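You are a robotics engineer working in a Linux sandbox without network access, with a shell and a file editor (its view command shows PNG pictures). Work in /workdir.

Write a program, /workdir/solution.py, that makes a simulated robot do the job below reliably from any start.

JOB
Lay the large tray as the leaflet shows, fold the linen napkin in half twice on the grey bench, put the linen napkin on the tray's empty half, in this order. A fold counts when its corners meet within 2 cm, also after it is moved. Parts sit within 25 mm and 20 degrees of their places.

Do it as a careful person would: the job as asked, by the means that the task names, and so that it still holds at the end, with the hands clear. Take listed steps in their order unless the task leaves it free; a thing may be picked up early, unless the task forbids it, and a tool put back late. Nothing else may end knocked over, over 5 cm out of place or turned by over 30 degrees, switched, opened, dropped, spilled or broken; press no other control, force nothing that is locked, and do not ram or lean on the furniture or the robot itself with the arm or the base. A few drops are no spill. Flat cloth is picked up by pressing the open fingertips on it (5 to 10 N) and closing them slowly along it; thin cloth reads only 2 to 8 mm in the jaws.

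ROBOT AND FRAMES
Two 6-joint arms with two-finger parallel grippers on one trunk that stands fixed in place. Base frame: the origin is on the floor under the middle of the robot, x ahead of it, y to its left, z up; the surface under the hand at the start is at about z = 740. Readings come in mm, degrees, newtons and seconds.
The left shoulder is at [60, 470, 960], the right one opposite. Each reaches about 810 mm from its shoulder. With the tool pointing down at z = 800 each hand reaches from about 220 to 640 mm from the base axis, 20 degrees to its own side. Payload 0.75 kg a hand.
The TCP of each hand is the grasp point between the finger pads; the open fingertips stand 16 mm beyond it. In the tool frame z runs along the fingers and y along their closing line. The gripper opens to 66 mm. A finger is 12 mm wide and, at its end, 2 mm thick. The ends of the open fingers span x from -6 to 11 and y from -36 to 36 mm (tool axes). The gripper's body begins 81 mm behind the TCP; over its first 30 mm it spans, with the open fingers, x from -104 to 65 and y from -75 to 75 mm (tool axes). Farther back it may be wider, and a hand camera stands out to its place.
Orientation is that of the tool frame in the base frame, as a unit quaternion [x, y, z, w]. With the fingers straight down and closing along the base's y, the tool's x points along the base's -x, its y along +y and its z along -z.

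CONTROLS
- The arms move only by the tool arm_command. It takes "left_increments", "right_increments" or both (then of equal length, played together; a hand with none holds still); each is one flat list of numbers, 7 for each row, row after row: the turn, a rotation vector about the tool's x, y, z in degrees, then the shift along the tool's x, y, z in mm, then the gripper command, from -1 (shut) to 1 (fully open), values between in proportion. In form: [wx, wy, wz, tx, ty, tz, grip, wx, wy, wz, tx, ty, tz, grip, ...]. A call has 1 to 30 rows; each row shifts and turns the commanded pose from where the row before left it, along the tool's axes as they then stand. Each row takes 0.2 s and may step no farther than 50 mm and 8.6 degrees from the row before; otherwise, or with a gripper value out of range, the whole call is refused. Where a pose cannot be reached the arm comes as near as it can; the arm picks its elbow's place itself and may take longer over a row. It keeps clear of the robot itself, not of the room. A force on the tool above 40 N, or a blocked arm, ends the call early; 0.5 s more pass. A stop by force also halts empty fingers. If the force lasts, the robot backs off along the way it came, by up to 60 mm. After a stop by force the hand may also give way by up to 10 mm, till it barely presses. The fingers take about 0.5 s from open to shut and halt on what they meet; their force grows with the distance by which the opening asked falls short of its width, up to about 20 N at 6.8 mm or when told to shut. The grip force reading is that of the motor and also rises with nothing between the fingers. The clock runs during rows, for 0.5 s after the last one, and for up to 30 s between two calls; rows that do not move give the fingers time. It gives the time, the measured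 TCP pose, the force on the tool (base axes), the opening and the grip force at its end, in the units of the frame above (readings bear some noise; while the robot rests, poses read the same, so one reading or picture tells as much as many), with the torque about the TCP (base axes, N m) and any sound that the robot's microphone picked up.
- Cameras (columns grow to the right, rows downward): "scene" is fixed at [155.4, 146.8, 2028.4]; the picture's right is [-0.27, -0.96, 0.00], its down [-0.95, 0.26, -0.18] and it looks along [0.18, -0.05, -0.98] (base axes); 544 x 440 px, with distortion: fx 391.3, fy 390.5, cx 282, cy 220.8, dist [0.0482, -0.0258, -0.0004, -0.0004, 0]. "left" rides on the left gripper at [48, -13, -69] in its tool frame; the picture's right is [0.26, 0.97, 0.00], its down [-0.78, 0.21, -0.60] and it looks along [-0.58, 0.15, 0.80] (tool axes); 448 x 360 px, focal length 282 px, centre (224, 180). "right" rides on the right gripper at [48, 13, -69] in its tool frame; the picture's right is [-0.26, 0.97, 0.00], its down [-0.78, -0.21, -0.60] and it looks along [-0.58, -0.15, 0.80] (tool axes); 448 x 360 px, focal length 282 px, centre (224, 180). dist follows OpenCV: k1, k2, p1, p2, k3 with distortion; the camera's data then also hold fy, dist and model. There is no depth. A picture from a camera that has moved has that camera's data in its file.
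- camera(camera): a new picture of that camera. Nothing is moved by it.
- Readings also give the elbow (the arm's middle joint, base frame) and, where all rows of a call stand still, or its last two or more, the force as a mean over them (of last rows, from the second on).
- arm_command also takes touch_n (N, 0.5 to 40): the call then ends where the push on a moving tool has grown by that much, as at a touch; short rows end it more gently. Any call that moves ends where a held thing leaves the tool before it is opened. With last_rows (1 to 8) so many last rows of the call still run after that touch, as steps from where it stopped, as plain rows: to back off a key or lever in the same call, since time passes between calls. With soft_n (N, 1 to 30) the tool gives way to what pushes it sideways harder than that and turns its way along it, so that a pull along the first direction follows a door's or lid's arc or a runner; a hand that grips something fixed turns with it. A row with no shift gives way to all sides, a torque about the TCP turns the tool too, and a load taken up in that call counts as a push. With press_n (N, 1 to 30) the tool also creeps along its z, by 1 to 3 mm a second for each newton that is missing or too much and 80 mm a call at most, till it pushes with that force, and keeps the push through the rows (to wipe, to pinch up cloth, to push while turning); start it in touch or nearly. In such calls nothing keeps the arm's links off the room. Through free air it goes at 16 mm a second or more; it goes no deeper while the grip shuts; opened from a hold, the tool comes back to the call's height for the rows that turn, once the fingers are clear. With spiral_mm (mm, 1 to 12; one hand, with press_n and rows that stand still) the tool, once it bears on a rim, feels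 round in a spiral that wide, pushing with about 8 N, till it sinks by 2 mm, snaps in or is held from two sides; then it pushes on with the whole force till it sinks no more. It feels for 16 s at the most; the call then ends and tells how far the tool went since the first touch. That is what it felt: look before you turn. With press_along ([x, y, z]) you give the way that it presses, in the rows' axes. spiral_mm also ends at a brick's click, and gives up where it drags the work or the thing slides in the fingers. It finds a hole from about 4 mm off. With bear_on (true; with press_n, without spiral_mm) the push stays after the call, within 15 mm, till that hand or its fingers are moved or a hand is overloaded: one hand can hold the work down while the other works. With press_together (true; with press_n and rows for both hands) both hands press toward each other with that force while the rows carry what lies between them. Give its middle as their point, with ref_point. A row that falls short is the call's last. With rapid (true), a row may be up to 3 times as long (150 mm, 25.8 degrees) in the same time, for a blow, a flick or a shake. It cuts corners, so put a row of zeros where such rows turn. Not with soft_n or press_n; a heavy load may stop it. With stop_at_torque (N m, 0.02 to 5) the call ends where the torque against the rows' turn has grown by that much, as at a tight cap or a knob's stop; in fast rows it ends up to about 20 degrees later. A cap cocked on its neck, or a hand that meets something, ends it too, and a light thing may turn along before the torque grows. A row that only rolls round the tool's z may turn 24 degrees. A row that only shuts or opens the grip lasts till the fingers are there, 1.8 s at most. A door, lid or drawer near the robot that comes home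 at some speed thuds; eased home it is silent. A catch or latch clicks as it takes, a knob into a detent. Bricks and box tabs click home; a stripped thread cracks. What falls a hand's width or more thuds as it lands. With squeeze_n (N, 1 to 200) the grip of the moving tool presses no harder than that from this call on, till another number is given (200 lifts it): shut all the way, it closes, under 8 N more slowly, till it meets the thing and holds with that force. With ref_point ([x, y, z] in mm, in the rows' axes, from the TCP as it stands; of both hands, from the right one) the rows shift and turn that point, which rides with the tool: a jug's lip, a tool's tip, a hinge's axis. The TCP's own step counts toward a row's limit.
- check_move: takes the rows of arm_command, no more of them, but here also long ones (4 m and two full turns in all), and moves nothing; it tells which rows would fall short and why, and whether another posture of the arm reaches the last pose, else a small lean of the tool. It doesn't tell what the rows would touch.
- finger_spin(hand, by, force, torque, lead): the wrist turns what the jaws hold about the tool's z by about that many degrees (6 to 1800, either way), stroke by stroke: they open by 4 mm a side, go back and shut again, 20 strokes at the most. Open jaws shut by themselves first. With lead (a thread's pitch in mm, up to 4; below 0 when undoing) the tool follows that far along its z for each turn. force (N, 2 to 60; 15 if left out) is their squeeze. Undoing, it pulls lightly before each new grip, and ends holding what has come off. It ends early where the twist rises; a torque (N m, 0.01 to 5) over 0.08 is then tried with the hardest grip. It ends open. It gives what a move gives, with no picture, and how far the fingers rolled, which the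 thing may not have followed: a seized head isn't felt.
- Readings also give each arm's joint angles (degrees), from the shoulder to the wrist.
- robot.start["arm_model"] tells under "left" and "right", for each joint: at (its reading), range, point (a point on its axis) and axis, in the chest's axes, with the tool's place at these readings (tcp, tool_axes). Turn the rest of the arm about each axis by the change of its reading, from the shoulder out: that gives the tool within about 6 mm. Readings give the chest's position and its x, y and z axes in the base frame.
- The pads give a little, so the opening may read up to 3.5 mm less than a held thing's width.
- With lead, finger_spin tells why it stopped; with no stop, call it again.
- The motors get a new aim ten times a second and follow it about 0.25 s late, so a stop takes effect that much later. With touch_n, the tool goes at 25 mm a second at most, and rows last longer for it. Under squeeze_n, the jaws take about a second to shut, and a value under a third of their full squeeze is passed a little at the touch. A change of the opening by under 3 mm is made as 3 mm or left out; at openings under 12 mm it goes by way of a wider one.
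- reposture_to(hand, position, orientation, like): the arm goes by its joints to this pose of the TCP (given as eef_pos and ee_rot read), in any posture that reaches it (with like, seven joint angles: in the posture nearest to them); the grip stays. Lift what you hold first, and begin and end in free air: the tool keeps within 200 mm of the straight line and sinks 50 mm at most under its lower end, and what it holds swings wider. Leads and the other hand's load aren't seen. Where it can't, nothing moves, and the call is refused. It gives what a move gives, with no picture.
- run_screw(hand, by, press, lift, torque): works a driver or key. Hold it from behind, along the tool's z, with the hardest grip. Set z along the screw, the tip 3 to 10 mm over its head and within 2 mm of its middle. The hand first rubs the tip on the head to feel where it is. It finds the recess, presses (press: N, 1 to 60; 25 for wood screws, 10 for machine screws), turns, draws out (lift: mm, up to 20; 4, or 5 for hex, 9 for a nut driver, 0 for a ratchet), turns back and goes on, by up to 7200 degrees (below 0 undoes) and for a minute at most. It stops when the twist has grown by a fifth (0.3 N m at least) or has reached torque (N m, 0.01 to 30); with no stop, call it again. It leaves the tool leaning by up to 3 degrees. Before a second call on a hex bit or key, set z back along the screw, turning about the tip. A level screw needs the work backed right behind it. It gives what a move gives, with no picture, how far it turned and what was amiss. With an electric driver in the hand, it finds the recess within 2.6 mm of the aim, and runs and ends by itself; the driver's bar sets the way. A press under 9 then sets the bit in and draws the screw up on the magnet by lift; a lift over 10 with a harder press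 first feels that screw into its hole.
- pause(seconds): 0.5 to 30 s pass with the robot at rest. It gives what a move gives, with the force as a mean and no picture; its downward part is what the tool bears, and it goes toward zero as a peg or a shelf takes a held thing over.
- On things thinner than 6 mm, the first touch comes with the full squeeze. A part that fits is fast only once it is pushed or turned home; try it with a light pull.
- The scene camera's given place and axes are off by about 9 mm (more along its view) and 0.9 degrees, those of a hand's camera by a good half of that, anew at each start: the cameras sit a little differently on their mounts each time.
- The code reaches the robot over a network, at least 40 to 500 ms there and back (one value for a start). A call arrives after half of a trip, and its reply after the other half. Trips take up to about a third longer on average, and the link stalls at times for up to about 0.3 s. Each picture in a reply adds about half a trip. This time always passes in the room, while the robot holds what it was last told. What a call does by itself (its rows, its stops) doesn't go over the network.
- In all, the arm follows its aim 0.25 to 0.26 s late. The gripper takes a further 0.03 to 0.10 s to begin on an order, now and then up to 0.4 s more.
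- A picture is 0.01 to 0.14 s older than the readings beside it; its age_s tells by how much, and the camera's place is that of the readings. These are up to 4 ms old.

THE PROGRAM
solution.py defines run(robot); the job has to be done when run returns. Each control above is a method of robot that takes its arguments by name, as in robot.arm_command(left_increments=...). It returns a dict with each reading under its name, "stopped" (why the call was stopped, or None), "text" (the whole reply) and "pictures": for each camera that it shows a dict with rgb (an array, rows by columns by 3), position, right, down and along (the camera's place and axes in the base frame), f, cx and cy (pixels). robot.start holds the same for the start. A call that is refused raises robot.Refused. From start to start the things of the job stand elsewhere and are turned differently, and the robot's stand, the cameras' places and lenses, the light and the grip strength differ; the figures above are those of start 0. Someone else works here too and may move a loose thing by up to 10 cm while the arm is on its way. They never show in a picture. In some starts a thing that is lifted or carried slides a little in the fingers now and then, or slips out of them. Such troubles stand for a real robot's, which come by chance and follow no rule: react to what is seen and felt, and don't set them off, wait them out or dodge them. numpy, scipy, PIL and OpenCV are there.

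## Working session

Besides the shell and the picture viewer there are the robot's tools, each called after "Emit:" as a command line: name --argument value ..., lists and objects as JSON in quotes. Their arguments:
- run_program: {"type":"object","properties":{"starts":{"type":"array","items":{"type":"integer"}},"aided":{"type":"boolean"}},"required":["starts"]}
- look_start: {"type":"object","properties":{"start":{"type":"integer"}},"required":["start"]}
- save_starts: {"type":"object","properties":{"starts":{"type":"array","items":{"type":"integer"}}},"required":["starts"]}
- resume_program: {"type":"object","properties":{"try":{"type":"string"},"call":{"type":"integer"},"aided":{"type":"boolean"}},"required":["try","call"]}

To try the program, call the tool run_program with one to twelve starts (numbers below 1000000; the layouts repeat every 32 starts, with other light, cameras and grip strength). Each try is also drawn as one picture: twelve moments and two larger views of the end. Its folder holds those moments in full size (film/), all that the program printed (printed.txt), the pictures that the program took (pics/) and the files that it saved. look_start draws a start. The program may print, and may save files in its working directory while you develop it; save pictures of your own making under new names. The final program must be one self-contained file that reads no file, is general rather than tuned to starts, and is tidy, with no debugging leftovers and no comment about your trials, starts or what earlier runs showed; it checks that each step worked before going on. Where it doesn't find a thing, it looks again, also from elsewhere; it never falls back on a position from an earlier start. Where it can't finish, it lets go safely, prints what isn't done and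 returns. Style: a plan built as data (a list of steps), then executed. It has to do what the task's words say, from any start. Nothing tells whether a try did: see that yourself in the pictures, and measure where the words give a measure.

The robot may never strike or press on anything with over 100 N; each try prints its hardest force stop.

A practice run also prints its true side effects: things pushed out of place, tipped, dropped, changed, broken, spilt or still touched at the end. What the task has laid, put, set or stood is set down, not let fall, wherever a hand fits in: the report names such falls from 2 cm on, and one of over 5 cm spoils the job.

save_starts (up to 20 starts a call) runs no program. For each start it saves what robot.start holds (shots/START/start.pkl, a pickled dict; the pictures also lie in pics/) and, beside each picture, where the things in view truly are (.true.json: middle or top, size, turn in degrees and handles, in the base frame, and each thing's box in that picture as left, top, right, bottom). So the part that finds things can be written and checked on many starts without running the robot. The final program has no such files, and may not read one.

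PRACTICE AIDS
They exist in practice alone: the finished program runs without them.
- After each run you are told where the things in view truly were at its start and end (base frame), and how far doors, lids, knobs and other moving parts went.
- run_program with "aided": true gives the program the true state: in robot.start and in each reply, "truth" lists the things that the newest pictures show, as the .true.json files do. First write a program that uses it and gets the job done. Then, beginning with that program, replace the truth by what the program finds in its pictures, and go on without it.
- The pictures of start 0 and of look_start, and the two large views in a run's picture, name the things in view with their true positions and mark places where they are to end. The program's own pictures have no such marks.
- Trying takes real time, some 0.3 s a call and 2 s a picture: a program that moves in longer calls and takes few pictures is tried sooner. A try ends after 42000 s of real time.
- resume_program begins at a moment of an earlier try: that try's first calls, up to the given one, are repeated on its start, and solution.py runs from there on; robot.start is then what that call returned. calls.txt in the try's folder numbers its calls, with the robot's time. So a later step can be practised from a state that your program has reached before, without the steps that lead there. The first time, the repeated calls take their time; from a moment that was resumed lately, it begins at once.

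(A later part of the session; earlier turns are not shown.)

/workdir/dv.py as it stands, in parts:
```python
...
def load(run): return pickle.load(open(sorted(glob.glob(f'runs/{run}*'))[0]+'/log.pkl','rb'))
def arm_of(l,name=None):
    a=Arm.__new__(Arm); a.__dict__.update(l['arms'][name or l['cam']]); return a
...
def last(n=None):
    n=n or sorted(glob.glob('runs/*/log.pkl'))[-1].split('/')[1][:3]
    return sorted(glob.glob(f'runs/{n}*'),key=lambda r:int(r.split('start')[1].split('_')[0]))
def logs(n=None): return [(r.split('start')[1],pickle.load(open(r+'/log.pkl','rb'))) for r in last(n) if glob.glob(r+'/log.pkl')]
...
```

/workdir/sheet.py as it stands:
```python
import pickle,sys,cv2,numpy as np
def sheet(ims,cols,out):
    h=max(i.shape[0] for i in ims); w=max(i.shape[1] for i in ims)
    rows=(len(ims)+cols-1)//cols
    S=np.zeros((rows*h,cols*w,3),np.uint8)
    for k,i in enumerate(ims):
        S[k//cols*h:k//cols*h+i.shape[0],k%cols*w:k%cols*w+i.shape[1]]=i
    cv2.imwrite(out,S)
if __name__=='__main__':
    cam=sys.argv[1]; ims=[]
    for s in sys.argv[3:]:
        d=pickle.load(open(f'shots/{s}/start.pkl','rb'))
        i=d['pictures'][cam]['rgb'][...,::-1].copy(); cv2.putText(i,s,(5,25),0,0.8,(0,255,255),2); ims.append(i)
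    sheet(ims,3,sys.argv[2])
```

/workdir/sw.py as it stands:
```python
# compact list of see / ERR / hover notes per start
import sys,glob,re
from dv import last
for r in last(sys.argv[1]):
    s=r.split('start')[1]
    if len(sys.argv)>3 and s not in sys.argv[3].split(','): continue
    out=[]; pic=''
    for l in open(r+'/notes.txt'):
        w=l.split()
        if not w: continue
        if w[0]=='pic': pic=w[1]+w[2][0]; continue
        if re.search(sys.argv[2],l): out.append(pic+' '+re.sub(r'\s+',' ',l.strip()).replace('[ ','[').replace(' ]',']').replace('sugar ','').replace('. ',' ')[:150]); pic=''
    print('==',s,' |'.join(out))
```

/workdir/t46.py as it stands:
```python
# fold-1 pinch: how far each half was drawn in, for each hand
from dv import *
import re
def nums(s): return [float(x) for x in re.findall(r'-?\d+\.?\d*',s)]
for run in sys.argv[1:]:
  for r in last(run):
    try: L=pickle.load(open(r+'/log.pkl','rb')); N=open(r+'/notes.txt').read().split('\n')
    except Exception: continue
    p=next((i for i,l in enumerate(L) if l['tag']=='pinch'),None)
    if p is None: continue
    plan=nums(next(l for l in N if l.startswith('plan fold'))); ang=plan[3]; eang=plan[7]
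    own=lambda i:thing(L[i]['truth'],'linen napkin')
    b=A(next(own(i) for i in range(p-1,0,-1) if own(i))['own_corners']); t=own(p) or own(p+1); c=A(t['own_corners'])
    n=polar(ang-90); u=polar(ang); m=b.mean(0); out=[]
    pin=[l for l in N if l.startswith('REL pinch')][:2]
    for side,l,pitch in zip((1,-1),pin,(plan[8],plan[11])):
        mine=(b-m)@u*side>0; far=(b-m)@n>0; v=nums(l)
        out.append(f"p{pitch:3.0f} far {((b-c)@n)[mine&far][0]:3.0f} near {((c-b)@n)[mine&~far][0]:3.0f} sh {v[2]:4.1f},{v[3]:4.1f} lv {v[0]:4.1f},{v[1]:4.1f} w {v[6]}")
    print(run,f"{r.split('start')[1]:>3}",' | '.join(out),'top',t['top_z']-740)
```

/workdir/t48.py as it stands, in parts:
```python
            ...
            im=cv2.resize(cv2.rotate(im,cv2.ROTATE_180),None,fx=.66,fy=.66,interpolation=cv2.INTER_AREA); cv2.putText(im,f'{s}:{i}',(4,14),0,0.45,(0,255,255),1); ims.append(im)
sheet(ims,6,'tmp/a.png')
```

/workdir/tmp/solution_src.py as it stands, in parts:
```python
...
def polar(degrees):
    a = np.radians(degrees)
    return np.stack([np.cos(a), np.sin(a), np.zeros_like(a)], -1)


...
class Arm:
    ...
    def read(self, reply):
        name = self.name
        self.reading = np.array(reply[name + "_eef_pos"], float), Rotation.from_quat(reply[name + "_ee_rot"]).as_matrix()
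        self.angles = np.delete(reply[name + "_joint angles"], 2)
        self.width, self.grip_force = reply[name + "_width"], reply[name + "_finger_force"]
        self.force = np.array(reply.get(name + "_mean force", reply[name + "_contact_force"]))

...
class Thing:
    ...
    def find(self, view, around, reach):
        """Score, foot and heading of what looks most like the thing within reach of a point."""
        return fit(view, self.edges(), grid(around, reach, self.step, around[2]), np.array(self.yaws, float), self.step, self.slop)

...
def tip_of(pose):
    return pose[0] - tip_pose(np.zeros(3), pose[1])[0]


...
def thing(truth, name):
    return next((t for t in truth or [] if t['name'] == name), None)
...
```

Emit:
run_program --starts '[160,161,162,163,164,166,167,169,170,173,174,175]' --aided true

```text
start 160: the program ran to its end; ended at 616 s after 238 calls; force stops 0; side effects: none; picture: runs/038_start160/film.png
truly, at the start (base frame, mm): green saucer middle [326.0, 265.0, 751.0], turned -85.0 degrees; green cup middle [639.0, 252.0, 771.0], turned 117.0 degrees; sugar sachet middle [566.0, -303.0, 781.0], turned -78.0 degrees; linen napkin middle [400.0, -50.0, 740.0], its own corners [[255.0, 85.0, 740.0], [265.0, -195.0, 740.0], [545.0, -185.0, 740.0], [535.0, 95.0, 740.0]], 100% lying open; grey bench top [560.0, -150.0, 740.0], turned -90.0 degrees; tray's empty half top [390.0, -332.0, 748.0], turned -90.0 degrees; sugar holder middle [566.0, -303.0, 752.0], turned -78.0 degrees; large wooden tray middle [390.0, -415.0, 748.0], turned -90.0 degrees; leaflet middle [737.0, -483.0, 873.0], turned -98.0 degrees
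truly, at the end (base frame, mm): green saucer middle [427.0, -504.0, 759.0], turned -86.0 degrees; green cup middle [410.0, -504.0, 786.0], turned -173.0 degrees; sugar sachet middle [312.0, -496.0, 750.0], turned 0.0 degrees; linen napkin middle [406.0, -338.0, 753.0], its own corners [[349.0, -263.0, 748.0], [349.0, -284.0, 758.0], [338.0, -303.0, 751.0], [331.0, -299.0, 750.0]], 20% lying open; grey bench top [560.0, -150.0, 740.0], turned -90.0 degrees; tray's empty half top [390.0, -332.0, 748.0], turned -90.0 degrees; large wooden tray middle [390.0, -415.0, 748.0], turned -90.0 degrees

start 161: the program ran to its end; ended at 537 s after 247 calls; force stops 0; side effects: none; picture: runs/038_start161/film.png
truly, at the start (base frame, mm): green saucer middle [337.0, 254.0, 751.0], turned -117.0 degrees; green cup middle [594.0, 213.0, 771.0], turned 32.0 degrees; sugar sachet middle [635.0, -357.0, 781.0], turned -95.0 degrees; linen napkin middle [450.0, -50.0, 740.0], its own corners [[305.0, 85.0, 740.0], [315.0, -195.0, 740.0], [595.0, -185.0, 740.0], [585.0, 95.0, 740.0]], 100% lying open; grey bench top [610.0, -150.0, 740.0], turned -90.0 degrees; tray's empty half top [440.0, -332.0, 748.0], turned -90.0 degrees; large wooden tray middle [440.0, -415.0, 748.0], turned -90.0 degrees; sugar holder middle [635.0, -357.0, 752.0], turned -95.0 degrees
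truly, at the end (base frame, mm): green saucer middle [477.0, -498.0, 759.0], turned -116.0 degrees; green cup middle [462.0, -500.0, 786.0], turned 178.0 degrees; sugar sachet middle [360.0, -503.0, 750.0], turned -180.0 degrees; linen napkin middle [444.0, -325.0, 754.0], its own corners [[408.0, -248.0, 748.0], [415.0, -251.0, 756.0], [401.0, -245.0, 757.0], [412.0, -253.0, 751.0]], 18% lying open; grey bench top [610.0, -150.0, 740.0], turned -90.0 degrees; tray's empty half top [440.0, -332.0, 748.0], turned -90.0 degrees; large wooden tray middle [440.0, -415.0, 748.0], turned -90.0 degrees

start 162: the program ran to its end; ended at 514 s after 244 calls; force stops 0; side effects: none; picture: runs/038_start162/film.png
truly, at the start (base frame, mm): green saucer middle [366.0, 304.0, 751.0], turned -102.0 degrees; green cup middle [646.0, 289.0, 771.0], turned 149.0 degrees; sugar sachet middle [629.0, -267.0, 781.0], turned -84.0 degrees; linen napkin middle [450.0, 50.0, 740.0], its own corners [[305.0, 185.0, 740.0], [315.0, -95.0, 740.0], [595.0, -85.0, 740.0], [585.0, 195.0, 740.0]], 100% lying open; grey bench top [610.0, -50.0, 740.0], turned -90.0 degrees; tray's empty half top [440.0, -232.0, 748.0], turned -90.0 degrees; large wooden tray middle [440.0, -315.0, 748.0], turned -90.0 degrees; sugar holder middle [629.0, -267.0, 752.0], turned -84.0 degrees
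truly, at the end (base frame, mm): green saucer middle [477.0, -402.0, 759.0], turned -100.0 degrees; green cup middle [462.0, -404.0, 786.0], turned -175.0 degrees; sugar sachet middle [360.0, -399.0, 750.0], turned 0.0 degrees; linen napkin middle [437.0, -234.0, 754.0], its own corners [[380.0, -178.0, 750.0], [386.0, -192.0, 767.0], [383.0, -191.0, 760.0], [383.0, -184.0, 748.0]], 16% lying open; grey bench top [610.0, -50.0, 740.0], turned -90.0 degrees; tray's empty half top [440.0, -232.0, 748.0], turned -90.0 degrees; large wooden tray middle [440.0, -315.0, 748.0], turned -90.0 degrees

start 163: the program ran to its end; ended at 592 s after 270 calls; force stops 0; side effects: none; picture: runs/038_start163/film.png
truly, at the start (base frame, mm): green saucer middle [417.0, 437.0, 751.0], turned 99.0 degrees; green cup middle [656.0, 191.0, 771.0], turned 133.0 degrees; sugar sachet middle [572.0, -59.0, 781.0], turned -113.0 degrees; linen napkin middle [343.0, 234.0, 740.0], its own corners [[204.0, 375.0, 740.0], [202.0, 95.0, 740.0], [482.0, 93.0, 740.0], [484.0, 373.0, 740.0]], 100% lying open; grey bench top [560.0, 100.0, 740.0], turned -90.0 degrees; tray's empty half top [390.0, -82.0, 748.0], turned -90.0 degrees; large wooden tray middle [390.0, -165.0, 748.0], turned -90.0 degrees; sugar holder middle [572.0, -59.0, 752.0], turned -113.0 degrees
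truly, at the end (base frame, mm): green saucer middle [429.0, -252.0, 759.0], turned 101.0 degrees; green cup middle [417.0, -250.0, 786.0], turned 177.0 degrees; sugar sachet middle [313.0, -254.0, 750.0], turned -176.0 degrees; linen napkin middle [376.0, -110.0, 754.0], its own corners [[312.0, -59.0, 752.0], [314.0, -60.0, 752.0], [315.0, -65.0, 754.0], [309.0, -67.0, 751.0]], 17% lying open; grey bench top [560.0, 100.0, 740.0], turned -90.0 degrees; tray's empty half top [390.0, -82.0, 748.0], turned -90.0 degrees

start 164: the program ran to its end; ended at 460 s after 210 calls; force stops 0; side effects: none; picture: runs/038_start164/film.png
truly, at the start (base frame, mm): green saucer middle [359.0, 208.0, 751.0], turned -117.0 degrees; green cup middle [550.0, 223.0, 771.0], turned -72.0 degrees; sugar sachet middle [649.0, -346.0, 781.0], turned -92.0 degrees; linen napkin middle [481.0, -106.0, 740.0], its own corners [[335.0, 28.0, 740.0], [347.0, -252.0, 740.0], [627.0, -240.0, 740.0], [615.0, 40.0, 740.0]], 100% lying open; grey bench top [610.0, -200.0, 740.0], turned -90.0 degrees; tray's empty half top [440.0, -382.0, 748.0], turned -90.0 degrees; large wooden tray middle [440.0, -465.0, 748.0], turned -90.0 degrees; sugar holder middle [649.0, -346.0, 752.0], turned -92.0 degrees
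truly, at the end (base frame, mm): green saucer middle [476.0, -547.0, 759.0], turned -117.0 degrees; green cup middle [464.0, -550.0, 787.0], turned 180.0 degrees; sugar sachet middle [360.0, -548.0, 750.0], turned -1.0 degrees; linen napkin middle [444.0, -379.0, 753.0], its own corners [[389.0, -309.0, 756.0], [393.0, -302.0, 758.0], [402.0, -301.0, 748.0], [395.0, -317.0, 754.0]], 18% lying open; grey bench top [610.0, -200.0, 740.0], turned -90.0 degrees; tray's empty half top [440.0, -382.0, 748.0], turned -90.0 degrees; large wooden tray middle [440.0, -465.0, 748.0], turned -90.0 degrees

start 166: the program ran to its end; ended at 450 s after 203 calls; force stops 0; side effects: none; picture: runs/038_start166/film.png
truly, at the start (base frame, mm): green saucer middle [329.0, 146.0, 751.0], turned 71.0 degrees; green cup middle [638.0, 179.0, 771.0], turned -68.0 degrees; sugar sachet middle [625.0, -276.0, 781.0], turned -76.0 degrees; linen napkin middle [450.0, -100.0, 740.0], its own corners [[305.0, 35.0, 740.0], [315.0, -245.0, 740.0], [595.0, -235.0, 740.0], [585.0, 45.0, 740.0]], 100% lying open; grey bench top [610.0, -200.0, 740.0], turned -90.0 degrees; tray's empty half top [440.0, -382.0, 748.0], turned -90.0 degrees; microwave power dial middle [600.0, 777.0, 1104.0], turned to 180.0 degrees (shut 0.0, open 180.0); microwave timer dial middle [600.0, 777.0, 1007.0], turned to 0.0 degrees (shut 0.0, open 300.0); large wooden tray middle [440.0, -465.0, 748.0], turned -90.0 degrees; sugar holder middle [625.0, -276.0, 752.0], turned -76.0 degrees
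truly, at the end (base frame, mm): green saucer middle [475.0, -546.0, 759.0], turned 42.0 degrees; green cup middle [459.0, -550.0, 787.0], turned 175.0 degrees; sugar sachet middle [360.0, -554.0, 750.0], turned -179.0 degrees; linen napkin middle [454.0, -383.0, 753.0], its own corners [[396.0, -322.0, 752.0], [404.0, -313.0, 752.0], [397.0, -310.0, 748.0], [399.0, -314.0, 754.0]], 17% lying open; grey bench top [610.0, -200.0, 740.0], turned -90.0 degrees; tray's empty half top [440.0, -382.0, 748.0], turned -90.0 degrees; large wooden tray middle [440.0, -465.0, 748.0], turned -90.0 degrees
truly, parts that move: microwave power dial turns from 0 (shut) to 180 (open) degrees: 180 at the start, 180 to 180 on the way, 180 at the end; microwave timer dial turns from 0 (shut) to 300 (open) degrees: 0 at the start, 0 to 0 on the way, 0 at the end

start 167: the program ran to its end; ended at 543 s after 233 calls; force stops 0; side effects: none; picture: runs/038_start167/film.png
truly, at the start (base frame, mm): green saucer middle [338.0, 184.0, 751.0], turned -86.0 degrees; green cup middle [524.0, 92.0, 771.0], turned -37.0 degrees; sugar sachet middle [629.0, -354.0, 781.0], turned -80.0 degrees; linen napkin middle [450.0, -150.0, 740.0], its own corners [[305.0, -15.0, 740.0], [315.0, -295.0, 740.0], [595.0, -285.0, 740.0], [585.0, -5.0, 740.0]], 100% lying open; grey bench top [610.0, -250.0, 740.0], turned -90.0 degrees; tray's empty half top [440.0, -432.0, 748.0], turned -90.0 degrees; large wooden tray middle [440.0, -515.0, 748.0], turned -90.0 degrees; sugar holder middle [629.0, -354.0, 752.0], turned -80.0 degrees; leaflet middle [781.0, -471.0, 873.0], turned -86.0 degrees
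truly, at the end (base frame, mm): green saucer middle [476.0, -598.0, 759.0], turned -116.0 degrees; green cup middle [464.0, -598.0, 786.0], turned -177.0 degrees; sugar sachet middle [359.0, -600.0, 750.0], turned -179.0 degrees; linen napkin middle [445.0, -426.0, 753.0], its own corners [[393.0, -348.0, 754.0], [395.0, -348.0, 754.0], [407.0, -349.0, 748.0], [399.0, -354.0, 752.0]], 19% lying open; grey bench top [610.0, -250.0, 740.0], turned -90.0 degrees; tray's empty half top [440.0, -432.0, 748.0], turned -90.0 degrees; large wooden tray middle [440.0, -515.0, 748.0], turned -90.0 degrees

start 169: the program ran to its end; ended at 287 s after 123 calls; force stops 0; side effects: none; picture: runs/038_start169/film.png
truly, at the start (base frame, mm): green saucer middle [356.0, 323.0, 751.0], turned -86.0 degrees; green cup middle [665.0, 180.0, 771.0], turned -74.0 degrees; sugar sachet middle [629.0, -223.0, 781.0], turned -75.0 degrees; linen napkin middle [442.0, 42.0, 740.0], its own corners [[290.0, 168.0, 740.0], [316.0, -110.0, 740.0], [594.0, -84.0, 740.0], [568.0, 194.0, 740.0]], 100% lying open; grey bench top [610.0, -50.0, 740.0], turned -90.0 degrees; tray's empty half top [440.0, -232.0, 748.0], turned -90.0 degrees; microwave timer dial middle [600.0, 927.0, 1007.0], turned to 0.0 degrees (shut 0.0, open 300.0); brass finial middle [400.0, -1040.0, 775.0], turned -90.0 degrees; brass finial middle [450.0, -1040.0, 775.0], turned -90.0 degrees; dark post middle [450.0, -1090.0, 830.0], turned -90.0 degrees; brass finial middle [500.0, -1040.0, 775.0], turned -90.0 degrees
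truly, at the end (base frame, mm): green saucer middle [477.0, -400.0, 759.0], turned -84.0 degrees; green cup middle [417.0, -8.0, 772.0], turned -85.0 degrees; sugar sachet middle [629.0, -223.0, 781.0], turned -75.0 degrees; linen napkin middle [442.0, 43.0, 740.0], its own corners [[288.0, 167.0, 740.0], [317.0, -111.0, 740.0], [595.0, -82.0, 740.0], [566.0, 196.0, 740.0]], 100% lying open; grey bench top [610.0, -50.0, 740.0], turned -90.0 degrees; tray's empty half top [440.0, -232.0, 748.0], turned -90.0 degrees; large wooden tray middle [440.0, -315.0, 748.0], turned -90.0 degrees
truly, parts that move: microwave timer dial turns from 0 (shut) to 300 (open) degrees: 0 at the start, 0 to 0 on the way, 0 at the end
Could not set the cup on the saucer: the cup is nowhere to be seen.
Not done: set the cup on the saucer; lay the sugar sachet in front of the saucer; fold the napkin in half; fold the napkin in half again; make the napkin's corners meet; put the napkin on the tray's empty half; make the napkin's corners meet on the tray.

start 170: the program ran to its end; ended at 554 s after 279 calls; force stops 0; side effects: none; picture: runs/038_start170/film.png
truly, at the start (base frame, mm): green saucer middle [368.0, 233.0, 751.0], turned -86.0 degrees; green cup middle [552.0, 271.0, 771.0], turned 130.0 degrees; sugar sachet middle [582.0, -230.0, 781.0], turned -88.0 degrees; linen napkin middle [381.0, -53.0, 740.0], its own corners [[248.0, 94.0, 740.0], [234.0, -186.0, 740.0], [514.0, -199.0, 740.0], [528.0, 80.0, 740.0]], 100% lying open; grey bench top [560.0, -150.0, 740.0], turned -90.0 degrees; tray's empty half top [390.0, -332.0, 748.0], turned -90.0 degrees; large wooden tray middle [390.0, -415.0, 748.0], turned -90.0 degrees; sugar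 holder middle [582.0, -230.0, 752.0], turned -88.0 degrees
truly, at the end (base frame, mm): green saucer middle [428.0, -498.0, 759.0], turned -84.0 degrees; green cup middle [408.0, -497.0, 786.0], turned -175.0 degrees; sugar sachet middle [312.0, -499.0, 750.0], turned 0.0 degrees; linen napkin middle [369.0, -342.0, 754.0], its own corners [[313.0, -295.0, 748.0], [314.0, -286.0, 751.0], [307.0, -294.0, 758.0], [308.0, -304.0, 748.0]], 18% lying open; grey bench top [560.0, -150.0, 740.0], turned -90.0 degrees; tray's empty half top [390.0, -332.0, 748.0], turned -90.0 degrees; large wooden tray middle [390.0, -415.0, 748.0], turned -90.0 degrees
The napkin's corners are not seen to meet.

start 173: the program ran to its end; ended at 651 s after 293 calls; force stops 0; side effects: none; picture: runs/038_start173/film.png
truly, at the start (base frame, mm): green saucer middle [348.0, 207.0, 751.0], turned -160.0 degrees; green cup middle [559.0, 192.0, 771.0], turned -155.0 degrees; sugar sachet middle [652.0, -294.0, 781.0], turned -103.0 degrees; linen napkin middle [466.0, -80.0, 740.0], its own corners [[317.0, 50.0, 740.0], [336.0, -229.0, 740.0], [615.0, -210.0, 740.0], [596.0, 69.0, 740.0]], 100% lying open; grey bench top [610.0, -200.0, 740.0], turned -90.0 degrees; tray's empty half top [440.0, -382.0, 748.0], turned -90.0 degrees; large wooden tray middle [440.0, -465.0, 748.0], turned -90.0 degrees; sugar holder middle [652.0, -294.0, 752.0], turned -103.0 degrees
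truly, at the end (base frame, mm): green saucer middle [482.0, -546.0, 759.0], turned -155.0 degrees; green cup middle [473.0, -549.0, 787.0], turned -172.0 degrees; sugar sachet middle [362.0, -552.0, 750.0], turned 0.0 degrees; linen napkin middle [448.0, -382.0, 754.0], its own corners [[380.0, -351.0, 752.0], [390.0, -351.0, 749.0], [388.0, -348.0, 752.0], [387.0, -347.0, 752.0]], 16% lying open; grey bench top [610.0, -200.0, 740.0], turned -90.0 degrees; tray's empty half top [440.0, -382.0, 748.0], turned -90.0 degrees; large wooden tray middle [440.0, -465.0, 748.0], turned -90.0 degrees

start 174: the program ran to its end; ended at 491 s after 231 calls; force stops 0; side effects: none; picture: runs/038_start174/film.png
truly, at the start (base frame, mm): green saucer middle [417.0, 218.0, 751.0], turned -5.0 degrees; green cup middle [601.0, 197.0, 771.0], turned 30.0 degrees; sugar sachet middle [579.0, -360.0, 781.0], turned -71.0 degrees; linen napkin middle [375.0, -53.0, 740.0], its own corners [[245.0, 97.0, 740.0], [225.0, -183.0, 740.0], [505.0, -203.0, 740.0], [525.0, 77.0, 740.0]], 100% lying open; grey bench top [560.0, -150.0, 740.0], turned -90.0 degrees; tray's empty half top [390.0, -332.0, 748.0], turned -90.0 degrees; large wooden tray middle [390.0, -415.0, 748.0], turned -90.0 degrees; sugar holder middle [579.0, -360.0, 752.0], turned -71.0 degrees
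truly, at the end (base frame, mm): green saucer middle [426.0, -499.0, 759.0], turned -5.0 degrees; green cup middle [410.0, -506.0, 786.0], turned -171.0 degrees; sugar sachet middle [308.0, -500.0, 750.0], turned 0.0 degrees; linen napkin middle [384.0, -346.0, 753.0], its own corners [[334.0, -274.0, 748.0], [326.0, -281.0, 748.0], [324.0, -283.0, 748.0], [329.0, -292.0, 749.0]], 18% lying open; grey bench top [560.0, -150.0, 740.0], turned -90.0 degrees; tray's empty half top [390.0, -332.0, 748.0], turned -90.0 degrees; large wooden tray middle [390.0, -415.0, 748.0], turned -90.0 degrees

start 175: the program ran to its end; ended at 604 s after 234 calls; force stops 0; side effects: none; picture: runs/038_start175/film.png
truly, at the start (base frame, mm): green saucer middle [417.0, 281.0, 751.0], turned 174.0 degrees; green cup middle [701.0, 188.0, 771.0], turned 86.0 degrees; sugar sachet middle [622.0, -116.0, 781.0], turned -87.0 degrees; linen napkin middle [450.0, 50.0, 740.0], its own corners [[305.0, 185.0, 740.0], [315.0, -95.0, 740.0], [595.0, -85.0, 740.0], [585.0, 195.0, 740.0]], 100% lying open; grey bench top [610.0, -50.0, 740.0], turned -90.0 degrees; tray's empty half top [440.0, -232.0, 748.0], turned -90.0 degrees; large wooden tray middle [440.0, -315.0, 748.0], turned -90.0 degrees; sugar holder middle [622.0, -116.0, 752.0], turned -87.0 degrees
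truly, at the end (base frame, mm): green saucer middle [477.0, -398.0, 759.0], turned 174.0 degrees; green cup middle [462.0, -398.0, 786.0], turned -170.0 degrees; sugar sachet middle [362.0, -396.0, 750.0], turned 0.0 degrees; linen napkin middle [433.0, -248.0, 753.0], its own corners [[376.0, -187.0, 748.0], [384.0, -187.0, 748.0], [376.0, -188.0, 748.0], [378.0, -192.0, 748.0]], 17% lying open; grey bench top [610.0, -50.0, 740.0], turned -90.0 degrees; tray's empty half top [440.0, -232.0, 748.0], turned -90.0 degrees; large wooden tray middle [440.0, -315.0, 748.0], turned -90.0 degrees
```

```bash
cd /workdir && cp -r src src_038 && cat > res2.py <<'E'
import sys,re
from dv import last
for r in last(sys.argv[1]):
    N=open(r+'/notes.txt').read().split('\n'); out=[]
    for l in N:
        if l.startswith('RESULT fold the napkin in half again'): out.append('F2 '+l.split()[-1])
        elif l.startswith('RESULT fold'): out.append('F1 '+l[l.find('['):].replace('.0','').replace(' ',''))
        elif l.startswith('RESULT tips'): w=l.split(); out.append(f"t{w[2].split('.')[0]}/{w[4]}")
        elif l.startswith('RESULT carry'): out.append('carry'+re.sub(r'\s+',' ',l[12:]))
        elif l.startswith('TROUBLE'): out.append(l)
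        elif l.startswith('STOP'): out.append('STOP')
        elif l.startswith('REL pinch') and l.split(' w ')[1].startswith('0.'): out.append('miss')
    print(r.split('start')[1],*out)
E
python3 res2.py 038; python3 ca.py 038 | cut -c1-170; python3 sw.py 038 "^hover cup" | cut -c1-250
```

```text
160 F1 [18,12,12,18] F2 49 t24/49 t8/40 carry [-1.5 -0.3 0. ] -14.14 t14/42
161 F1 [10,12,12,10] F2 26 t20/26 t11/14 carry [ 0.2 11. 0. ] -22.82 t12/15
162 F1 [15,7,7,15] F2 34 t36/34 t26/19 t11/22 carry [-10.2 -1.8 0. ] -5.04 t12/23
163 F1 [21,10,10,21] F2 38 t39/38 t16/14 carry [-23.2 -31.7 0. ] 4.56 t20/19 t20/12 t17/9
164 F1 [9,9,9,9] F2 15 t11/15 carry [-5.2 5.7 0. ] -11.69 t10/18
166 F1 [17,6,6,17] F2 12 t8/12 carry [5.8 1.6 0. ] -9.57 t5/13
167 STOP F1 [6,13,13,6] F2 13 t5/13 carry [-1.2 8.5 0. ] -12.96 t5/15
169 TROUBLE set the cup on the saucer the cup is nowhere to be seen
170 F1 [21,15,15,21] F2 45 t31/45 t17/39 carry [-21.9 -23.6 0. ] 6.98 t24/39 t21/32 t42/32 t28/19
173 STOP STOP F1 [16,5,5,16] F2 23 t20/23 t19/17 t18/10 carry [ 1.7 -8. 0. ] 6.5 t20/18 t20/10 t15/10
174 F1 [13,4,4,13] F2 22 t19/22 t9/14 carry [-12.6 -11.6 0. ] -4.95 t16/19
175 F1 [4,6,6,4] F2 25 t27/25 t9/9 carry [-15.8 -17.1 0. ] -8.88 t13/8
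160  | F1 lean -30,20 w1 L[18, 0] R[12, -1] h16 o0.47 | F2 94>90 w[1.9, 4.4] lv[0.1, -0.1] asym -2 [-27,40] [-17,22] [-6,4] h27 = 48 | C 40>43>41
161  | F1 lean -20,30 w1 L[-10, 2] R[-12, 2] h14 o0.47 | F2 104>90 w[1.5, 2.1] lv[0.2, -0.1] asym -9 [-11,4] [-23,11] [-4,10] h27 = 25 | C 11>16>15
162  | F1 lean -30,20 w1 L[15, -1] R[7, -1] h14 o0.47 | F2 94>90 w[1.8, 4.4] lv[0.0, -0.1] asym -14 [-17,29] [-7,17] [-7,10] h19 = 34 | C 15>16>15
163  | F1 lean -20,20 w1 L[21, -2] R[9, -2] h11 o0.45 | F2 92>75 w[1.9, 4.2] lv[0.1, -0.1] asym -20 [-22,32] [-10,20] [-15,17] h20 = 38 | C 13>18>9
164  | F1 lean 30,-20 w-1 L[-9, -1] R[-9, -1] h12 o0.45 | F2 79>90 w[3.6, 3.2] lv[-0.1, 0.0] asym -11 [-8,0] [-6,-13] [1,-6] h24 = 14 | C 19>19>17
166  | F1 lean 10,-20 w-1 L[16, -5] R[1, -6] h16 o0.45 | F2 75>90 w[4.9, 4.9] lv[0.1, -0.3] asym 1 [6,2] [2,6] [4,-6] h19 = 12 | C 11>13>12
167  | F1 lean 10,-20 w-1 L[-6, -2] R[-12, -1] h17 o0.46 | F2 74>90 w[2.0, 2.0] lv[0.0, 0.1] asym -13 [-11,0] [-9,-3] [-1,1] h24 = 11 | C 13>15>14
169 
170  | F1 lean -30,20 w1 L[21, 0] R[15, 0] h13 o0.48 | F2 96>90 w[1.8, 2.1] lv[-0.1, -0.1] asym -4 [-8,36] [-10,44] [2,19] h24 = 45 | C 35>38>19
173  | F1 lean 10,-20 w-1 L[16, -4] R[4, -3] h10 o0.46 | F2 73>90 w[1.9, 2.0] lv[0.1, -0.6] asym 0 [-2,9] [4,7] [11,-9] h16 = 22 | C 12>18>10
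174  | F1 lean -30,20 w1 L[13, 0] R[4, -1] h18 o0.44 | F2 93>90 w[1.8, 2.0] lv[-0.1, 0.1] asym -3 [-7,21] [5,12] [6,9] h23 = 22 | C 15>19>19
175  | F1 lean -30,20 w1 L[0, 4] R[4, 4] h15 o0.43 | F2 92>90 w[2.1, 4.3] lv[0.1, 0.2] asym -10 [-9,15] [-16,19] [-8,16] h20 = 25 | C 8>9>8
== 160 31l hover cup 0.35 [-0.4 -0.8 0.] |36r hover cup 0.26 [3 -3.4 0.] |48r hover cup 0.54 [-1.5 0 0.]
== 161 32l hover cup 0.38 [-0.4 0.4 0.] |37r hover cup 0.1 [84.8 -48.4 0.] |39r hover cup 0.15 [-3.8 0 0.] |51r hover cup 0.53 [-0.8 0.8 0.]
== 162 30l hover cup 0.57 [0.4 -0.4 0.] |36r hover cup 0.29 [1.1 0.4 0.] |48r hover cup 0.54 [0 1.1 0.]
== 163 31l hover cup 0.07 [-47.6 -72 0.] |34l hover cup 0.56 [-0.4 -1.1 0.] |40r hover cup 0.53 [0 -0.4 0.] |52r hover cup 0.71 [0 -0.4 0.]
== 164 25l hover cup 0.07 [108.8 90.4 0.] |28l hover cup 0.19 [0.8 1.1 0.] |33r hover cup 0.38 [-1.1 2.2 0.] |45r hover cup 0.81 [-1.1 1.1 0.]
== 166 25l hover cup 0.48 [-1.9 -0.4 0.] |30r hover cup 0.49 [0.8 1.1 0.] |42r hover cup 0.61 [-0.4 0.8 0.]
== 167 36r hover cup 0.3 [0.8 0.8 0.] |40r hover cup 0.26 [0.4 1.1 0.] |52r hover cup 0.78 [-1.9 0.4 0.]
== 169 31l hover cup 0.22 [0.8 0.4 0.]
== 170 32l hover cup 0.23 [0.4 0.8 0.] |37r hover cup 0.21 [1.5 0 0.] |49r hover cup 0.6 [-0.8 0.4 0.]
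== 173 25l hover cup 0.66 [0.4 -0.4 0.] |29l hover cup 0.17 [-0.8 1.1 0.] |34r hover cup 0.13 [60.4 -114.4 0.] |36r hover cup 0.14 [66.8 -113.2 0.] |40r hover cup 0.3 [1.9 -0.4 0.] |52r hover cup 0.79 [-1.5 0 0.]
== 174 31l hover cup 0.37 [-0.8 -1.1 0.] |36r hover cup 0.26 [-0.4 -2.2 0.] |48r hover cup 0.48 [-1.5 1.1 0.]
== 175 30l hover cup 0.41 [0.8 0 0.] |35r hover cup 0.14 [-55.1 -1.5 0.] |37r hover cup 0.17 [-1.5 -1.5 0.] |49r hover cup 0.66 [-1.1 0.4 0.]
```

```bash
cd /workdir; python3 t46.py 038; python3 - <<'E'
from dv import *
ims=[]
for s,L in logs('038'):
    p=[i for i,l in enumerate(L) if l['tag']=='pinch'][:2]
    for i in p:
        im=cv2.rotate(L[i]['pic']['rgb'][...,::-1],cv2.ROTATE_180)[170:320,110:340]; im=cv2.resize(im,None,fx=1.3,fy=1.3,interpolation=cv2.INTER_CUBIC); cv2.putText(im,f"{s} {L[i]['cam'][0]}",(4,14),0,0.5,(0,255,255),1); ims.append(im)
sheet(ims,6,'tmp/a.png')
E
```

```text
038 160 p -4 far  22 near  27 sh  0.7, 3.3 lv -0.1,-0.1 w 1.7 | p 12 far  23 near  25 sh  2.8, 3.3 lv -0.2,-0.2 w 1.7 top 14.0
038 161 p -4 far  22 near  26 sh  0.4, 2.1 lv  0.1, 0.3 w 1.5 | p 12 far  23 near  25 sh  0.6,-0.2 lv  0.1, 0.2 w 1.5 top 17.0
038 162 p -4 far  27 near  23 sh  0.8, 0.4 lv  0.0,-0.2 w 1.6 | p 12 far  27 near  20 sh  0.3,-2.1 lv  0.0,-0.3 w 1.6 top 13.0
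038 163 p  4 far  25 near  25 sh  1.6, 3.1 lv -0.1,-0.1 w 1.5 | p 20 far  23 near  27 sh  0.1, 1.2 lv -0.0,-0.1 w 1.5 top 11.0
038 164 p 16 far  29 near  24 sh -0.1,-0.5 lv -0.1,-0.2 w 1.6 | p  0 far  26 near  26 sh  1.0, 0.5 lv  0.1,-0.0 w 1.6 top 15.0
038 166 p 12 far  20 near  30 sh  1.1, 3.4 lv  0.1, 0.1 w 1.8 | p  0 far  21 near  31 sh  0.8, 3.3 lv  0.2, 0.3 w 1.8 top 12.0
038 167 p 16 far  25 near  25 sh  1.3, 1.3 lv  0.1, 0.0 w 1.5 | p  0 far  27 near  21 sh  0.5,-0.4 lv  0.1,-0.3 w 1.5 top 13.0
038 170 p -4 far  25 near  23 sh  0.4,-0.8 lv -0.1,-0.1 w 1.5 | p 12 far  26 near  25 sh  0.5, 1.6 lv -0.1,-0.1 w 1.8 top 12.0
038 173 p 12 far  19 near  26 sh  1.2, 2.6 lv -0.1, 0.0 w 1.7 | p  0 far  21 near  23 sh  1.8, 1.3 lv -0.5, 0.0 w 1.7 top 12.0
038 174 p -4 far  32 near  29 sh  1.2, 1.1 lv  0.2, 0.1 w 1.7 | p 12 far  25 near  24 sh  0.2,-0.0 lv  0.1,-0.3 w 1.7 top 15.0
038 175 p  0 far  24 near  23 sh  0.1, 0.2 lv  0.0, 0.1 w 1.7 | p 12 far  21 near  24 sh  1.0, 1.6 lv -0.1,-0.2 w 1.8 top 14.0
```

View /workdir/tmp/a.png

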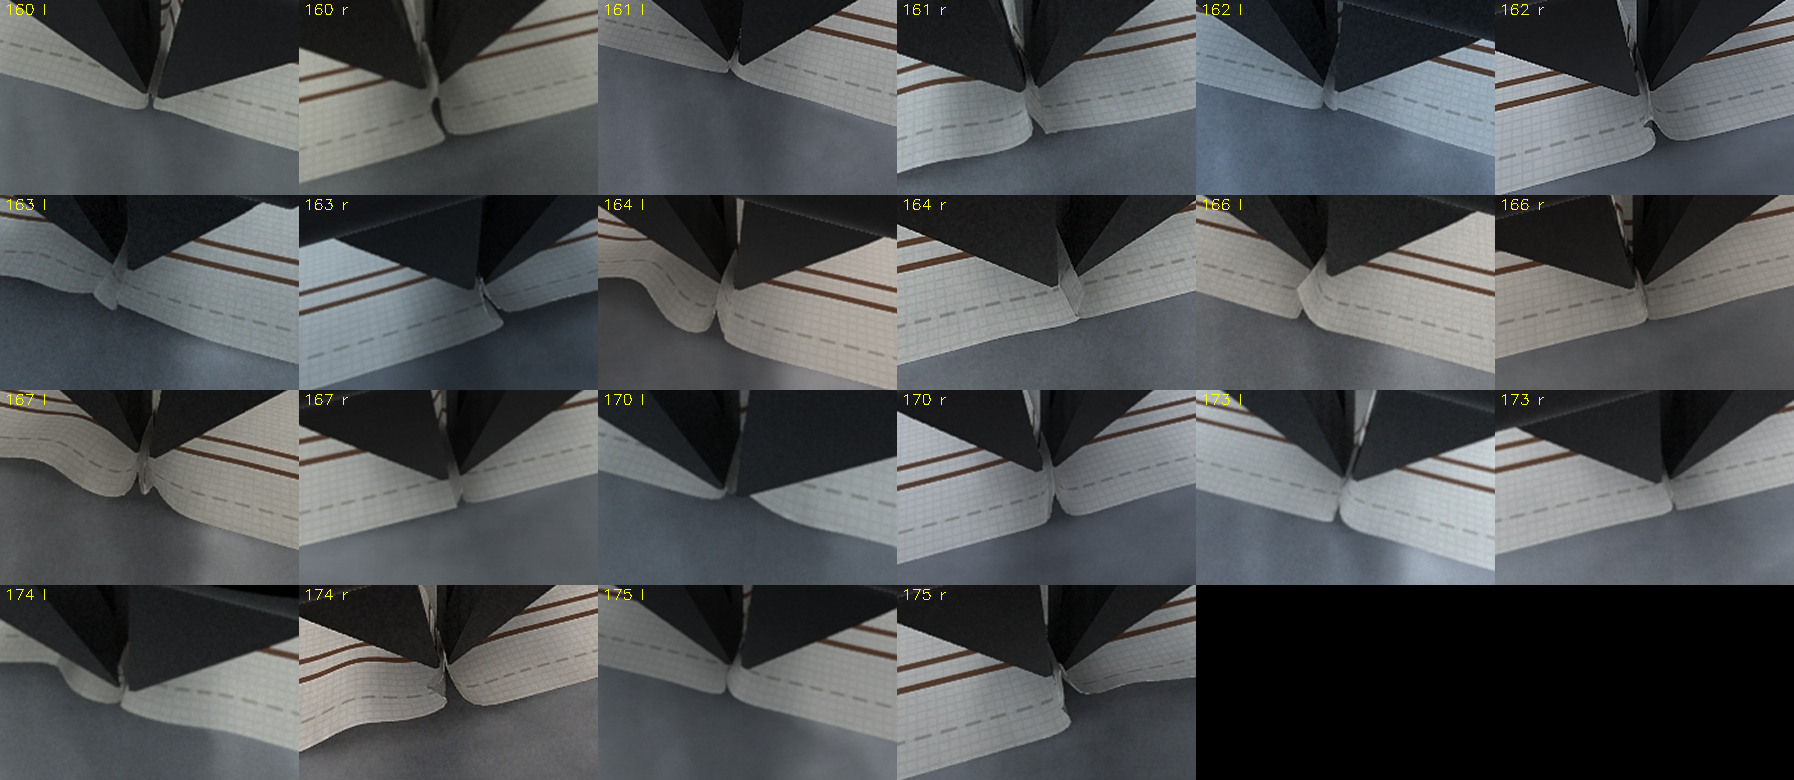

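```bash
cd /workdir && cat > t50.py <<'E'
# fold 1: how far each corner trails behind the fingertips when laid, and after the release
from dv import *
import re
def nums(s): return [float(x) for x in re.findall(r'-?\d+\.?\d*',s)]
for run in sys.argv[1:]:
  for r in last(run):
    try: L=pickle.load(open(r+'/log.pkl','rb')); N=open(r+'/notes.txt').read().split('\n')
    except Exception: continue
    i=next((i for i,l in enumerate(L) if l['tag']=='laid'),None)
    if i is None: continue
    pos={int(l.split()[1]):k for k,l in enumerate(N) if l.startswith('pic ')}
    plan=nums([l for l in N[:pos[i]] if l.startswith('plan fold')][-1]); mid,ang,end,eang=A(plan[:3]),plan[3],A(plan[4:7]),plan[7]
    own=lambda k:(lambda t:t and A(t['own_corners']))(thing(L[k]['truth'],'linen napkin'))
    p=next(k for k in range(i) if L[k]['tag']=='pinch'); b=next(own(k) for k in range(p-1,0,-1) if own(k) is not None)
    j=next((k for k in range(i+1,len(L)) if L[k]['tag'].startswith('locate nap') and own(k) is not None),None)
    h=next(k for k in range(i,0,-1) if L[k]['tag']=='hang')
    if j is None or own(i) is None: continue
    n0,n1=polar(ang-90),polar(eang-90); way=np.sign((end-own(j).mean(0))@n1); ahead=n1*way
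    top=(b-mid)@n0*way<0; lr=(b-mid)@polar(ang)>0; out=[]
    for m,name in ((lr,'left'),(~lr,'right')):
        tip=tip_of(arm_of(L[i],name).pose); th=tip_of(arm_of(L[h],name).pose)
        f=lambda k,t:((tip-own(k)[m&t][0])@ahead)
        hang=[np.linalg.norm(own(h)[m&t][0]-th) for t in (top,~top)] if own(h) is not None else [0,0]
        out.append(f"hang {hang[0]:3.0f},{hang[1]:3.0f} laid {f(i,top):3.0f},{f(i,~top):3.0f} ({f(i,top)-f(i,~top):3.0f}) after {f(j,top):3.0f},{f(j,~top):3.0f} ({f(j,top)-f(j,~top):3.0f})")
    print(run,f"{r.split('start')[1]:>3}",f'w{way:2.0f}',' | '.join(out),'R' if sum(l['tag']=='pinch' for l in L[:i])>2 else '')
E
python3 t50.py 032 034 035 036 037 038
```

```text
032   0 w-1 hang 117,116 laid 117,111 (  6) after 115,111 (  3) | hang 110,116 laid 106,110 ( -4) after 104,110 ( -6) 
032   2 w 1 hang 115,115 laid 117,112 (  5) after 116,111 (  5) | hang 119,122 laid 115,113 (  1) after 114,113 (  1) 
032   3 w 1 hang 114,118 laid 112,109 (  3) after 110,109 (  1) | hang 104,118 laid 107,116 (-10) after 107,116 (-10) 
032   4 w-1 hang 108,113 laid 104,104 (  0) after  98, 99 ( -1) | hang 109,115 laid 101,103 ( -2) after 100,103 ( -3) 
032   5 w 1 hang 113,114 laid 115,114 (  1) after 116,113 (  2) | hang 115,122 laid 116,120 ( -4) after 116,120 ( -4) 
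032   9 w 1 hang 108,108 laid 107, 98 (  9) after 106, 98 (  8) | hang 109,112 laid 112,108 (  4) after 112,108 (  4) 
032  15 w 1 hang 113,117 laid 105, 98 (  7) after  97, 98 ( -1) | hang 118,122 laid 111,111 (  0) after 110,111 ( -0) 
032  34 w 1 hang 106,115 laid  90, 89 (  1) after  82, 83 ( -1) | hang 114,120 laid 108,109 ( -1) after 109,110 ( -1) 
032  43 w 1 hang 111,118 laid  88, 87 (  0) after  89, 89 ( -1) | hang 117,117 laid 113,112 (  1) after 116,113 (  2) 
034   1 w-1 hang 103,122 laid 103,116 (-12) after 103,117 (-15) | hang 104,125 laid 104,119 (-15) after 104,118 (-15) 
034   2 w 1 hang 107,121 laid 105,115 (-10) after 104,113 ( -9) | hang 106,128 laid 102,117 (-15) after 102,119 (-17) 
034   3 w 1 hang 106,118 laid 105,113 ( -8) after 102,114 (-12) | hang  98,117 laid  99,114 (-15) after  98,114 (-16) 
034   4 w-1 hang 100,114 laid 101,107 ( -6) after  88, 97 ( -9) | hang 101,122 laid  94,111 (-17) after  95,113 (-18) 
034   5 w 1 hang 107,118 laid 109,113 ( -4) after 108,113 ( -5) | hang 106,121 laid 105,118 (-14) after 106,119 (-14) 
034   9 w 1 hang 101,120 laid 102,113 (-11) after 100,112 (-13) | hang 105,123 laid 106,120 (-14) after 106,120 (-14) 
034  11 w 1 hang 107,122 laid 106,114 ( -8) after 105,114 ( -9) | hang 104,123 laid 105,119 (-14) after 105,119 (-14) 
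034  15 w 1 hang 108,123 laid 102,112 (-10) after 101,112 (-11) | hang 105,123 laid 103,115 (-12) after 101,114 (-13) 
034  34 w 1 hang 106,121 laid 109,117 ( -8) after 107,116 ( -9) | hang 106,126 laid 103,120 (-17) after 103,121 (-18) 
034  43 w 1 hang 107,123 laid  32, 39 ( -8) after  35, 45 (-10) | hang 115,116 laid  58, 54 (  3) after  64, 61 (  3) 
035   0 w-1 hang  99,105 laid 100,101 ( -1) after 101,102 ( -1) | hang 110,113 laid 107,105 (  2) after 104,103 (  1) R
035   1 w-1 hang 114,119 laid 111,109 (  2) after 112,110 (  1) | hang 117,115 laid 115,109 (  6) after 115,109 (  6) 
035   2 w 1 hang 117,111 laid 108,101 (  7) after 104, 98 (  6) | hang 115,120 laid 108,107 (  1) after 110,108 (  2) 
035   3 w 1 hang 119,111 laid 117,101 ( 16) after 101, 88 ( 13) | hang 111,112 laid 115,111 (  4) after 121,115 (  5) 
035   5 w 1 hang 116,116 laid 111,100 ( 10) after 101, 92 (  8) | hang 111,122 laid 109,118 ( -9) after 115,124 (-10) 
035   6 w-1 hang 107,107 laid 104, 99 (  4) after 100, 99 (  1) | hang 112,114 laid 110,105 (  5) after 109,105 (  4) R
035   7 w-1 hang 117,117 laid 120,116 (  4) after 118,114 (  4) | hang 111,117 laid 113,117 ( -4) after 113,117 ( -4) 
035   9 w 1 hang  93,104 laid  92, 98 ( -6) after  93, 98 ( -5) | hang 110,111 laid 112,110 (  3) after 112,110 (  3) R
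035  11 w 1 hang 116,117 laid 110,106 (  4) after 109,106 (  3) | hang 102,109 laid 102,105 ( -3) after 103,105 ( -2) R
035  12 w-1 hang 117,122 laid 114,112 (  3) after 112,112 (  0) | hang 119,119 laid 109,107 (  3) after 107,106 (  1) 
035  15 w 1 hang 102,102 laid  96, 87 (  9) after  93, 85 (  8) | hang 111,119 laid 104,109 ( -5) after 106,110 ( -4) R
035  43 w 1 hang 109,116 laid 105,101 (  5) after 100, 99 (  1) | hang 114,115 laid 111,109 (  2) after 114,111 (  3) 
036  96 w 1 hang 112,122 laid 100,100 ( -0) after 104,105 ( -0) | hang 110,109 laid 103,101 (  2) after 101, 99 (  3) R
036  97 w 1 hang 113,115 laid 107, 98 (  8) after 102, 99 (  3) | hang 126,114 laid 114,102 ( 12) after 116,100 ( 16) 
036  98 w 1 hang 111,113 laid 111,107 (  4) after 110,107 (  3) | hang 112,119 laid 107,110 ( -3) after 107,110 ( -3) 
036 100 w-1 hang  94,109 laid  94,100 ( -6) after  93,101 ( -8) | hang 106,120 laid  99,109 (-10) after 100,110 (-10) R
036 103 w-1 hang 109,108 laid 110,105 (  5) after 112,106 (  5) | hang 112,110 laid 116,106 ( 10) after 111,106 (  5) 
036 104 w 1 hang 113,107 laid 110, 91 ( 18) after  98, 91 (  7) | hang 115,113 laid 109,105 (  4) after 110,104 (  6) 
036 105 w 1 hang 115,122 laid 112,118 ( -6) after 111,117 ( -6) | hang 117,120 laid 113,114 ( -1) after 114,114 ( -0) 
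036 106 w 1 hang 109,108 laid 102, 94 (  8) after 101, 94 (  7) | hang 110,107 laid 107,101 (  6) after 108,101 (  7) 
036 109 w-1 hang 103,108 laid 103, 99 (  4) after  99, 98 (  1) | hang 112,126 laid 109,121 (-12) after 109,122 (-13) R
036 110 w 1 hang 112,115 laid 103, 95 (  8) after 100, 95 (  6) | hang 115,113 laid 112,104 (  9) after 111,102 (  9) 
036 111 w 1 hang 109,115 laid 100, 94 (  6) after  90, 93 ( -3) | hang 106,113 laid 105,105 ( -1) after 100,104 ( -4) 
037 128 w 1 hang 112,115 laid 104,102 (  2) after  99,100 ( -1) | hang 112,116 laid 108,110 ( -2) after 110,110 ( -0) 
037 132 w-1 hang 109,111 laid 105, 96 (  9) after  90, 85 (  5) | hang 109,110 laid  98, 99 ( -1) after 101,101 ( -0) 
037 133 w 1 hang 115,110 laid 114,104 ( 11) after 115,107 (  9) | hang 118,112 laid 119,106 ( 14) after 117,104 ( 14) 
037 134 w-1 hang 114,109 laid 115,103 ( 12) after 112,102 ( 10) | hang 111,111 laid 107,105 (  2) after 108,107 (  1) 
037 135 w-1 hang  96, 97 laid 100, 95 (  5) after 100, 95 (  5) | hang 109,123 laid 112, 59 ( 53) after 114, 59 ( 55) R
037 136 w 1 hang 108,114 laid 106,104 (  2) after 100, 99 (  1) | hang 114,121 laid 106,106 ( -0) after 111,110 (  2) 
037 139 w 1 hang 111,111 laid 104, 99 (  5) after 105,100 (  5) | hang 115,109 laid 109,106 (  4) after 111,106 (  5) 
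037 140 w-1 hang 111,115 laid 107,104 (  3) after 101,101 (  0) | hang 112,111 laid 104,100 (  4) after 104,102 (  2) 
037 142 w 1 hang 101, 95 laid  91, 72 ( 19) after  83, 70 ( 14) | hang 103, 85 laid  97, 79 ( 18) after  95, 77 ( 18) R
037 143 w 1 hang 114,114 laid 108,100 (  8) after 103, 98 (  5) | hang 118,119 laid 113,113 (  1) after 113,112 (  1) 
038 160 w 1 hang 120,109 laid 112, 89 ( 22) after 112, 94 ( 18) | hang 117,107 laid 113,102 ( 11) after 113,101 ( 12) 
038 161 w 1 hang 105,122 laid 100,108 ( -8) after  99,109 (-10) | hang 115,126 laid 103,114 (-11) after 103,115 (-12) 
038 162 w 1 hang 116,106 laid 115, 97 ( 18) after 112, 97 ( 15) | hang 120,110 laid 112,105 (  7) after 116,109 (  7) 
038 163 w 1 hang 120,108 laid 119, 97 ( 21) after 106, 85 ( 21) | hang 115,108 laid 112,105 (  7) after 116,106 (  9) 
038 164 w-1 hang 103,116 laid  97,106 ( -9) after  79, 88 ( -9) | hang 105,118 laid  97,102 ( -5) after 100,109 ( -9) 
038 166 w-1 hang 118,106 laid 107, 92 ( 16) after 108, 92 ( 16) | hang 108,110 laid 102,103 ( -1) after 103,103 (  1) 
038 167 w-1 hang 106,118 laid 109,113 ( -4) after 107,113 ( -6) | hang 106,121 laid 108,116 ( -8) after 104,116 (-12) 
038 170 w 1 hang 119,108 laid 117, 95 ( 22) after 117, 96 ( 21) | hang 117,108 laid 116,102 ( 14) after 115,100 ( 15) 
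038 173 w-1 hang 122,110 laid 118,104 ( 14) after 117,101 ( 16) | hang 117,110 laid 107,105 (  2) after 109,105 (  4) 
038 174 w 1 hang 110,109 laid 101, 86 ( 15) after  96, 82 ( 13) | hang 110,111 laid 105,102 (  3) after 107,103 (  4) 
038 175 w 1 hang 112,115 laid 101, 96 (  6) after  97, 97 ( -0) | hang 118,112 laid 106,104 (  2) after 109,106 (  4) 
```

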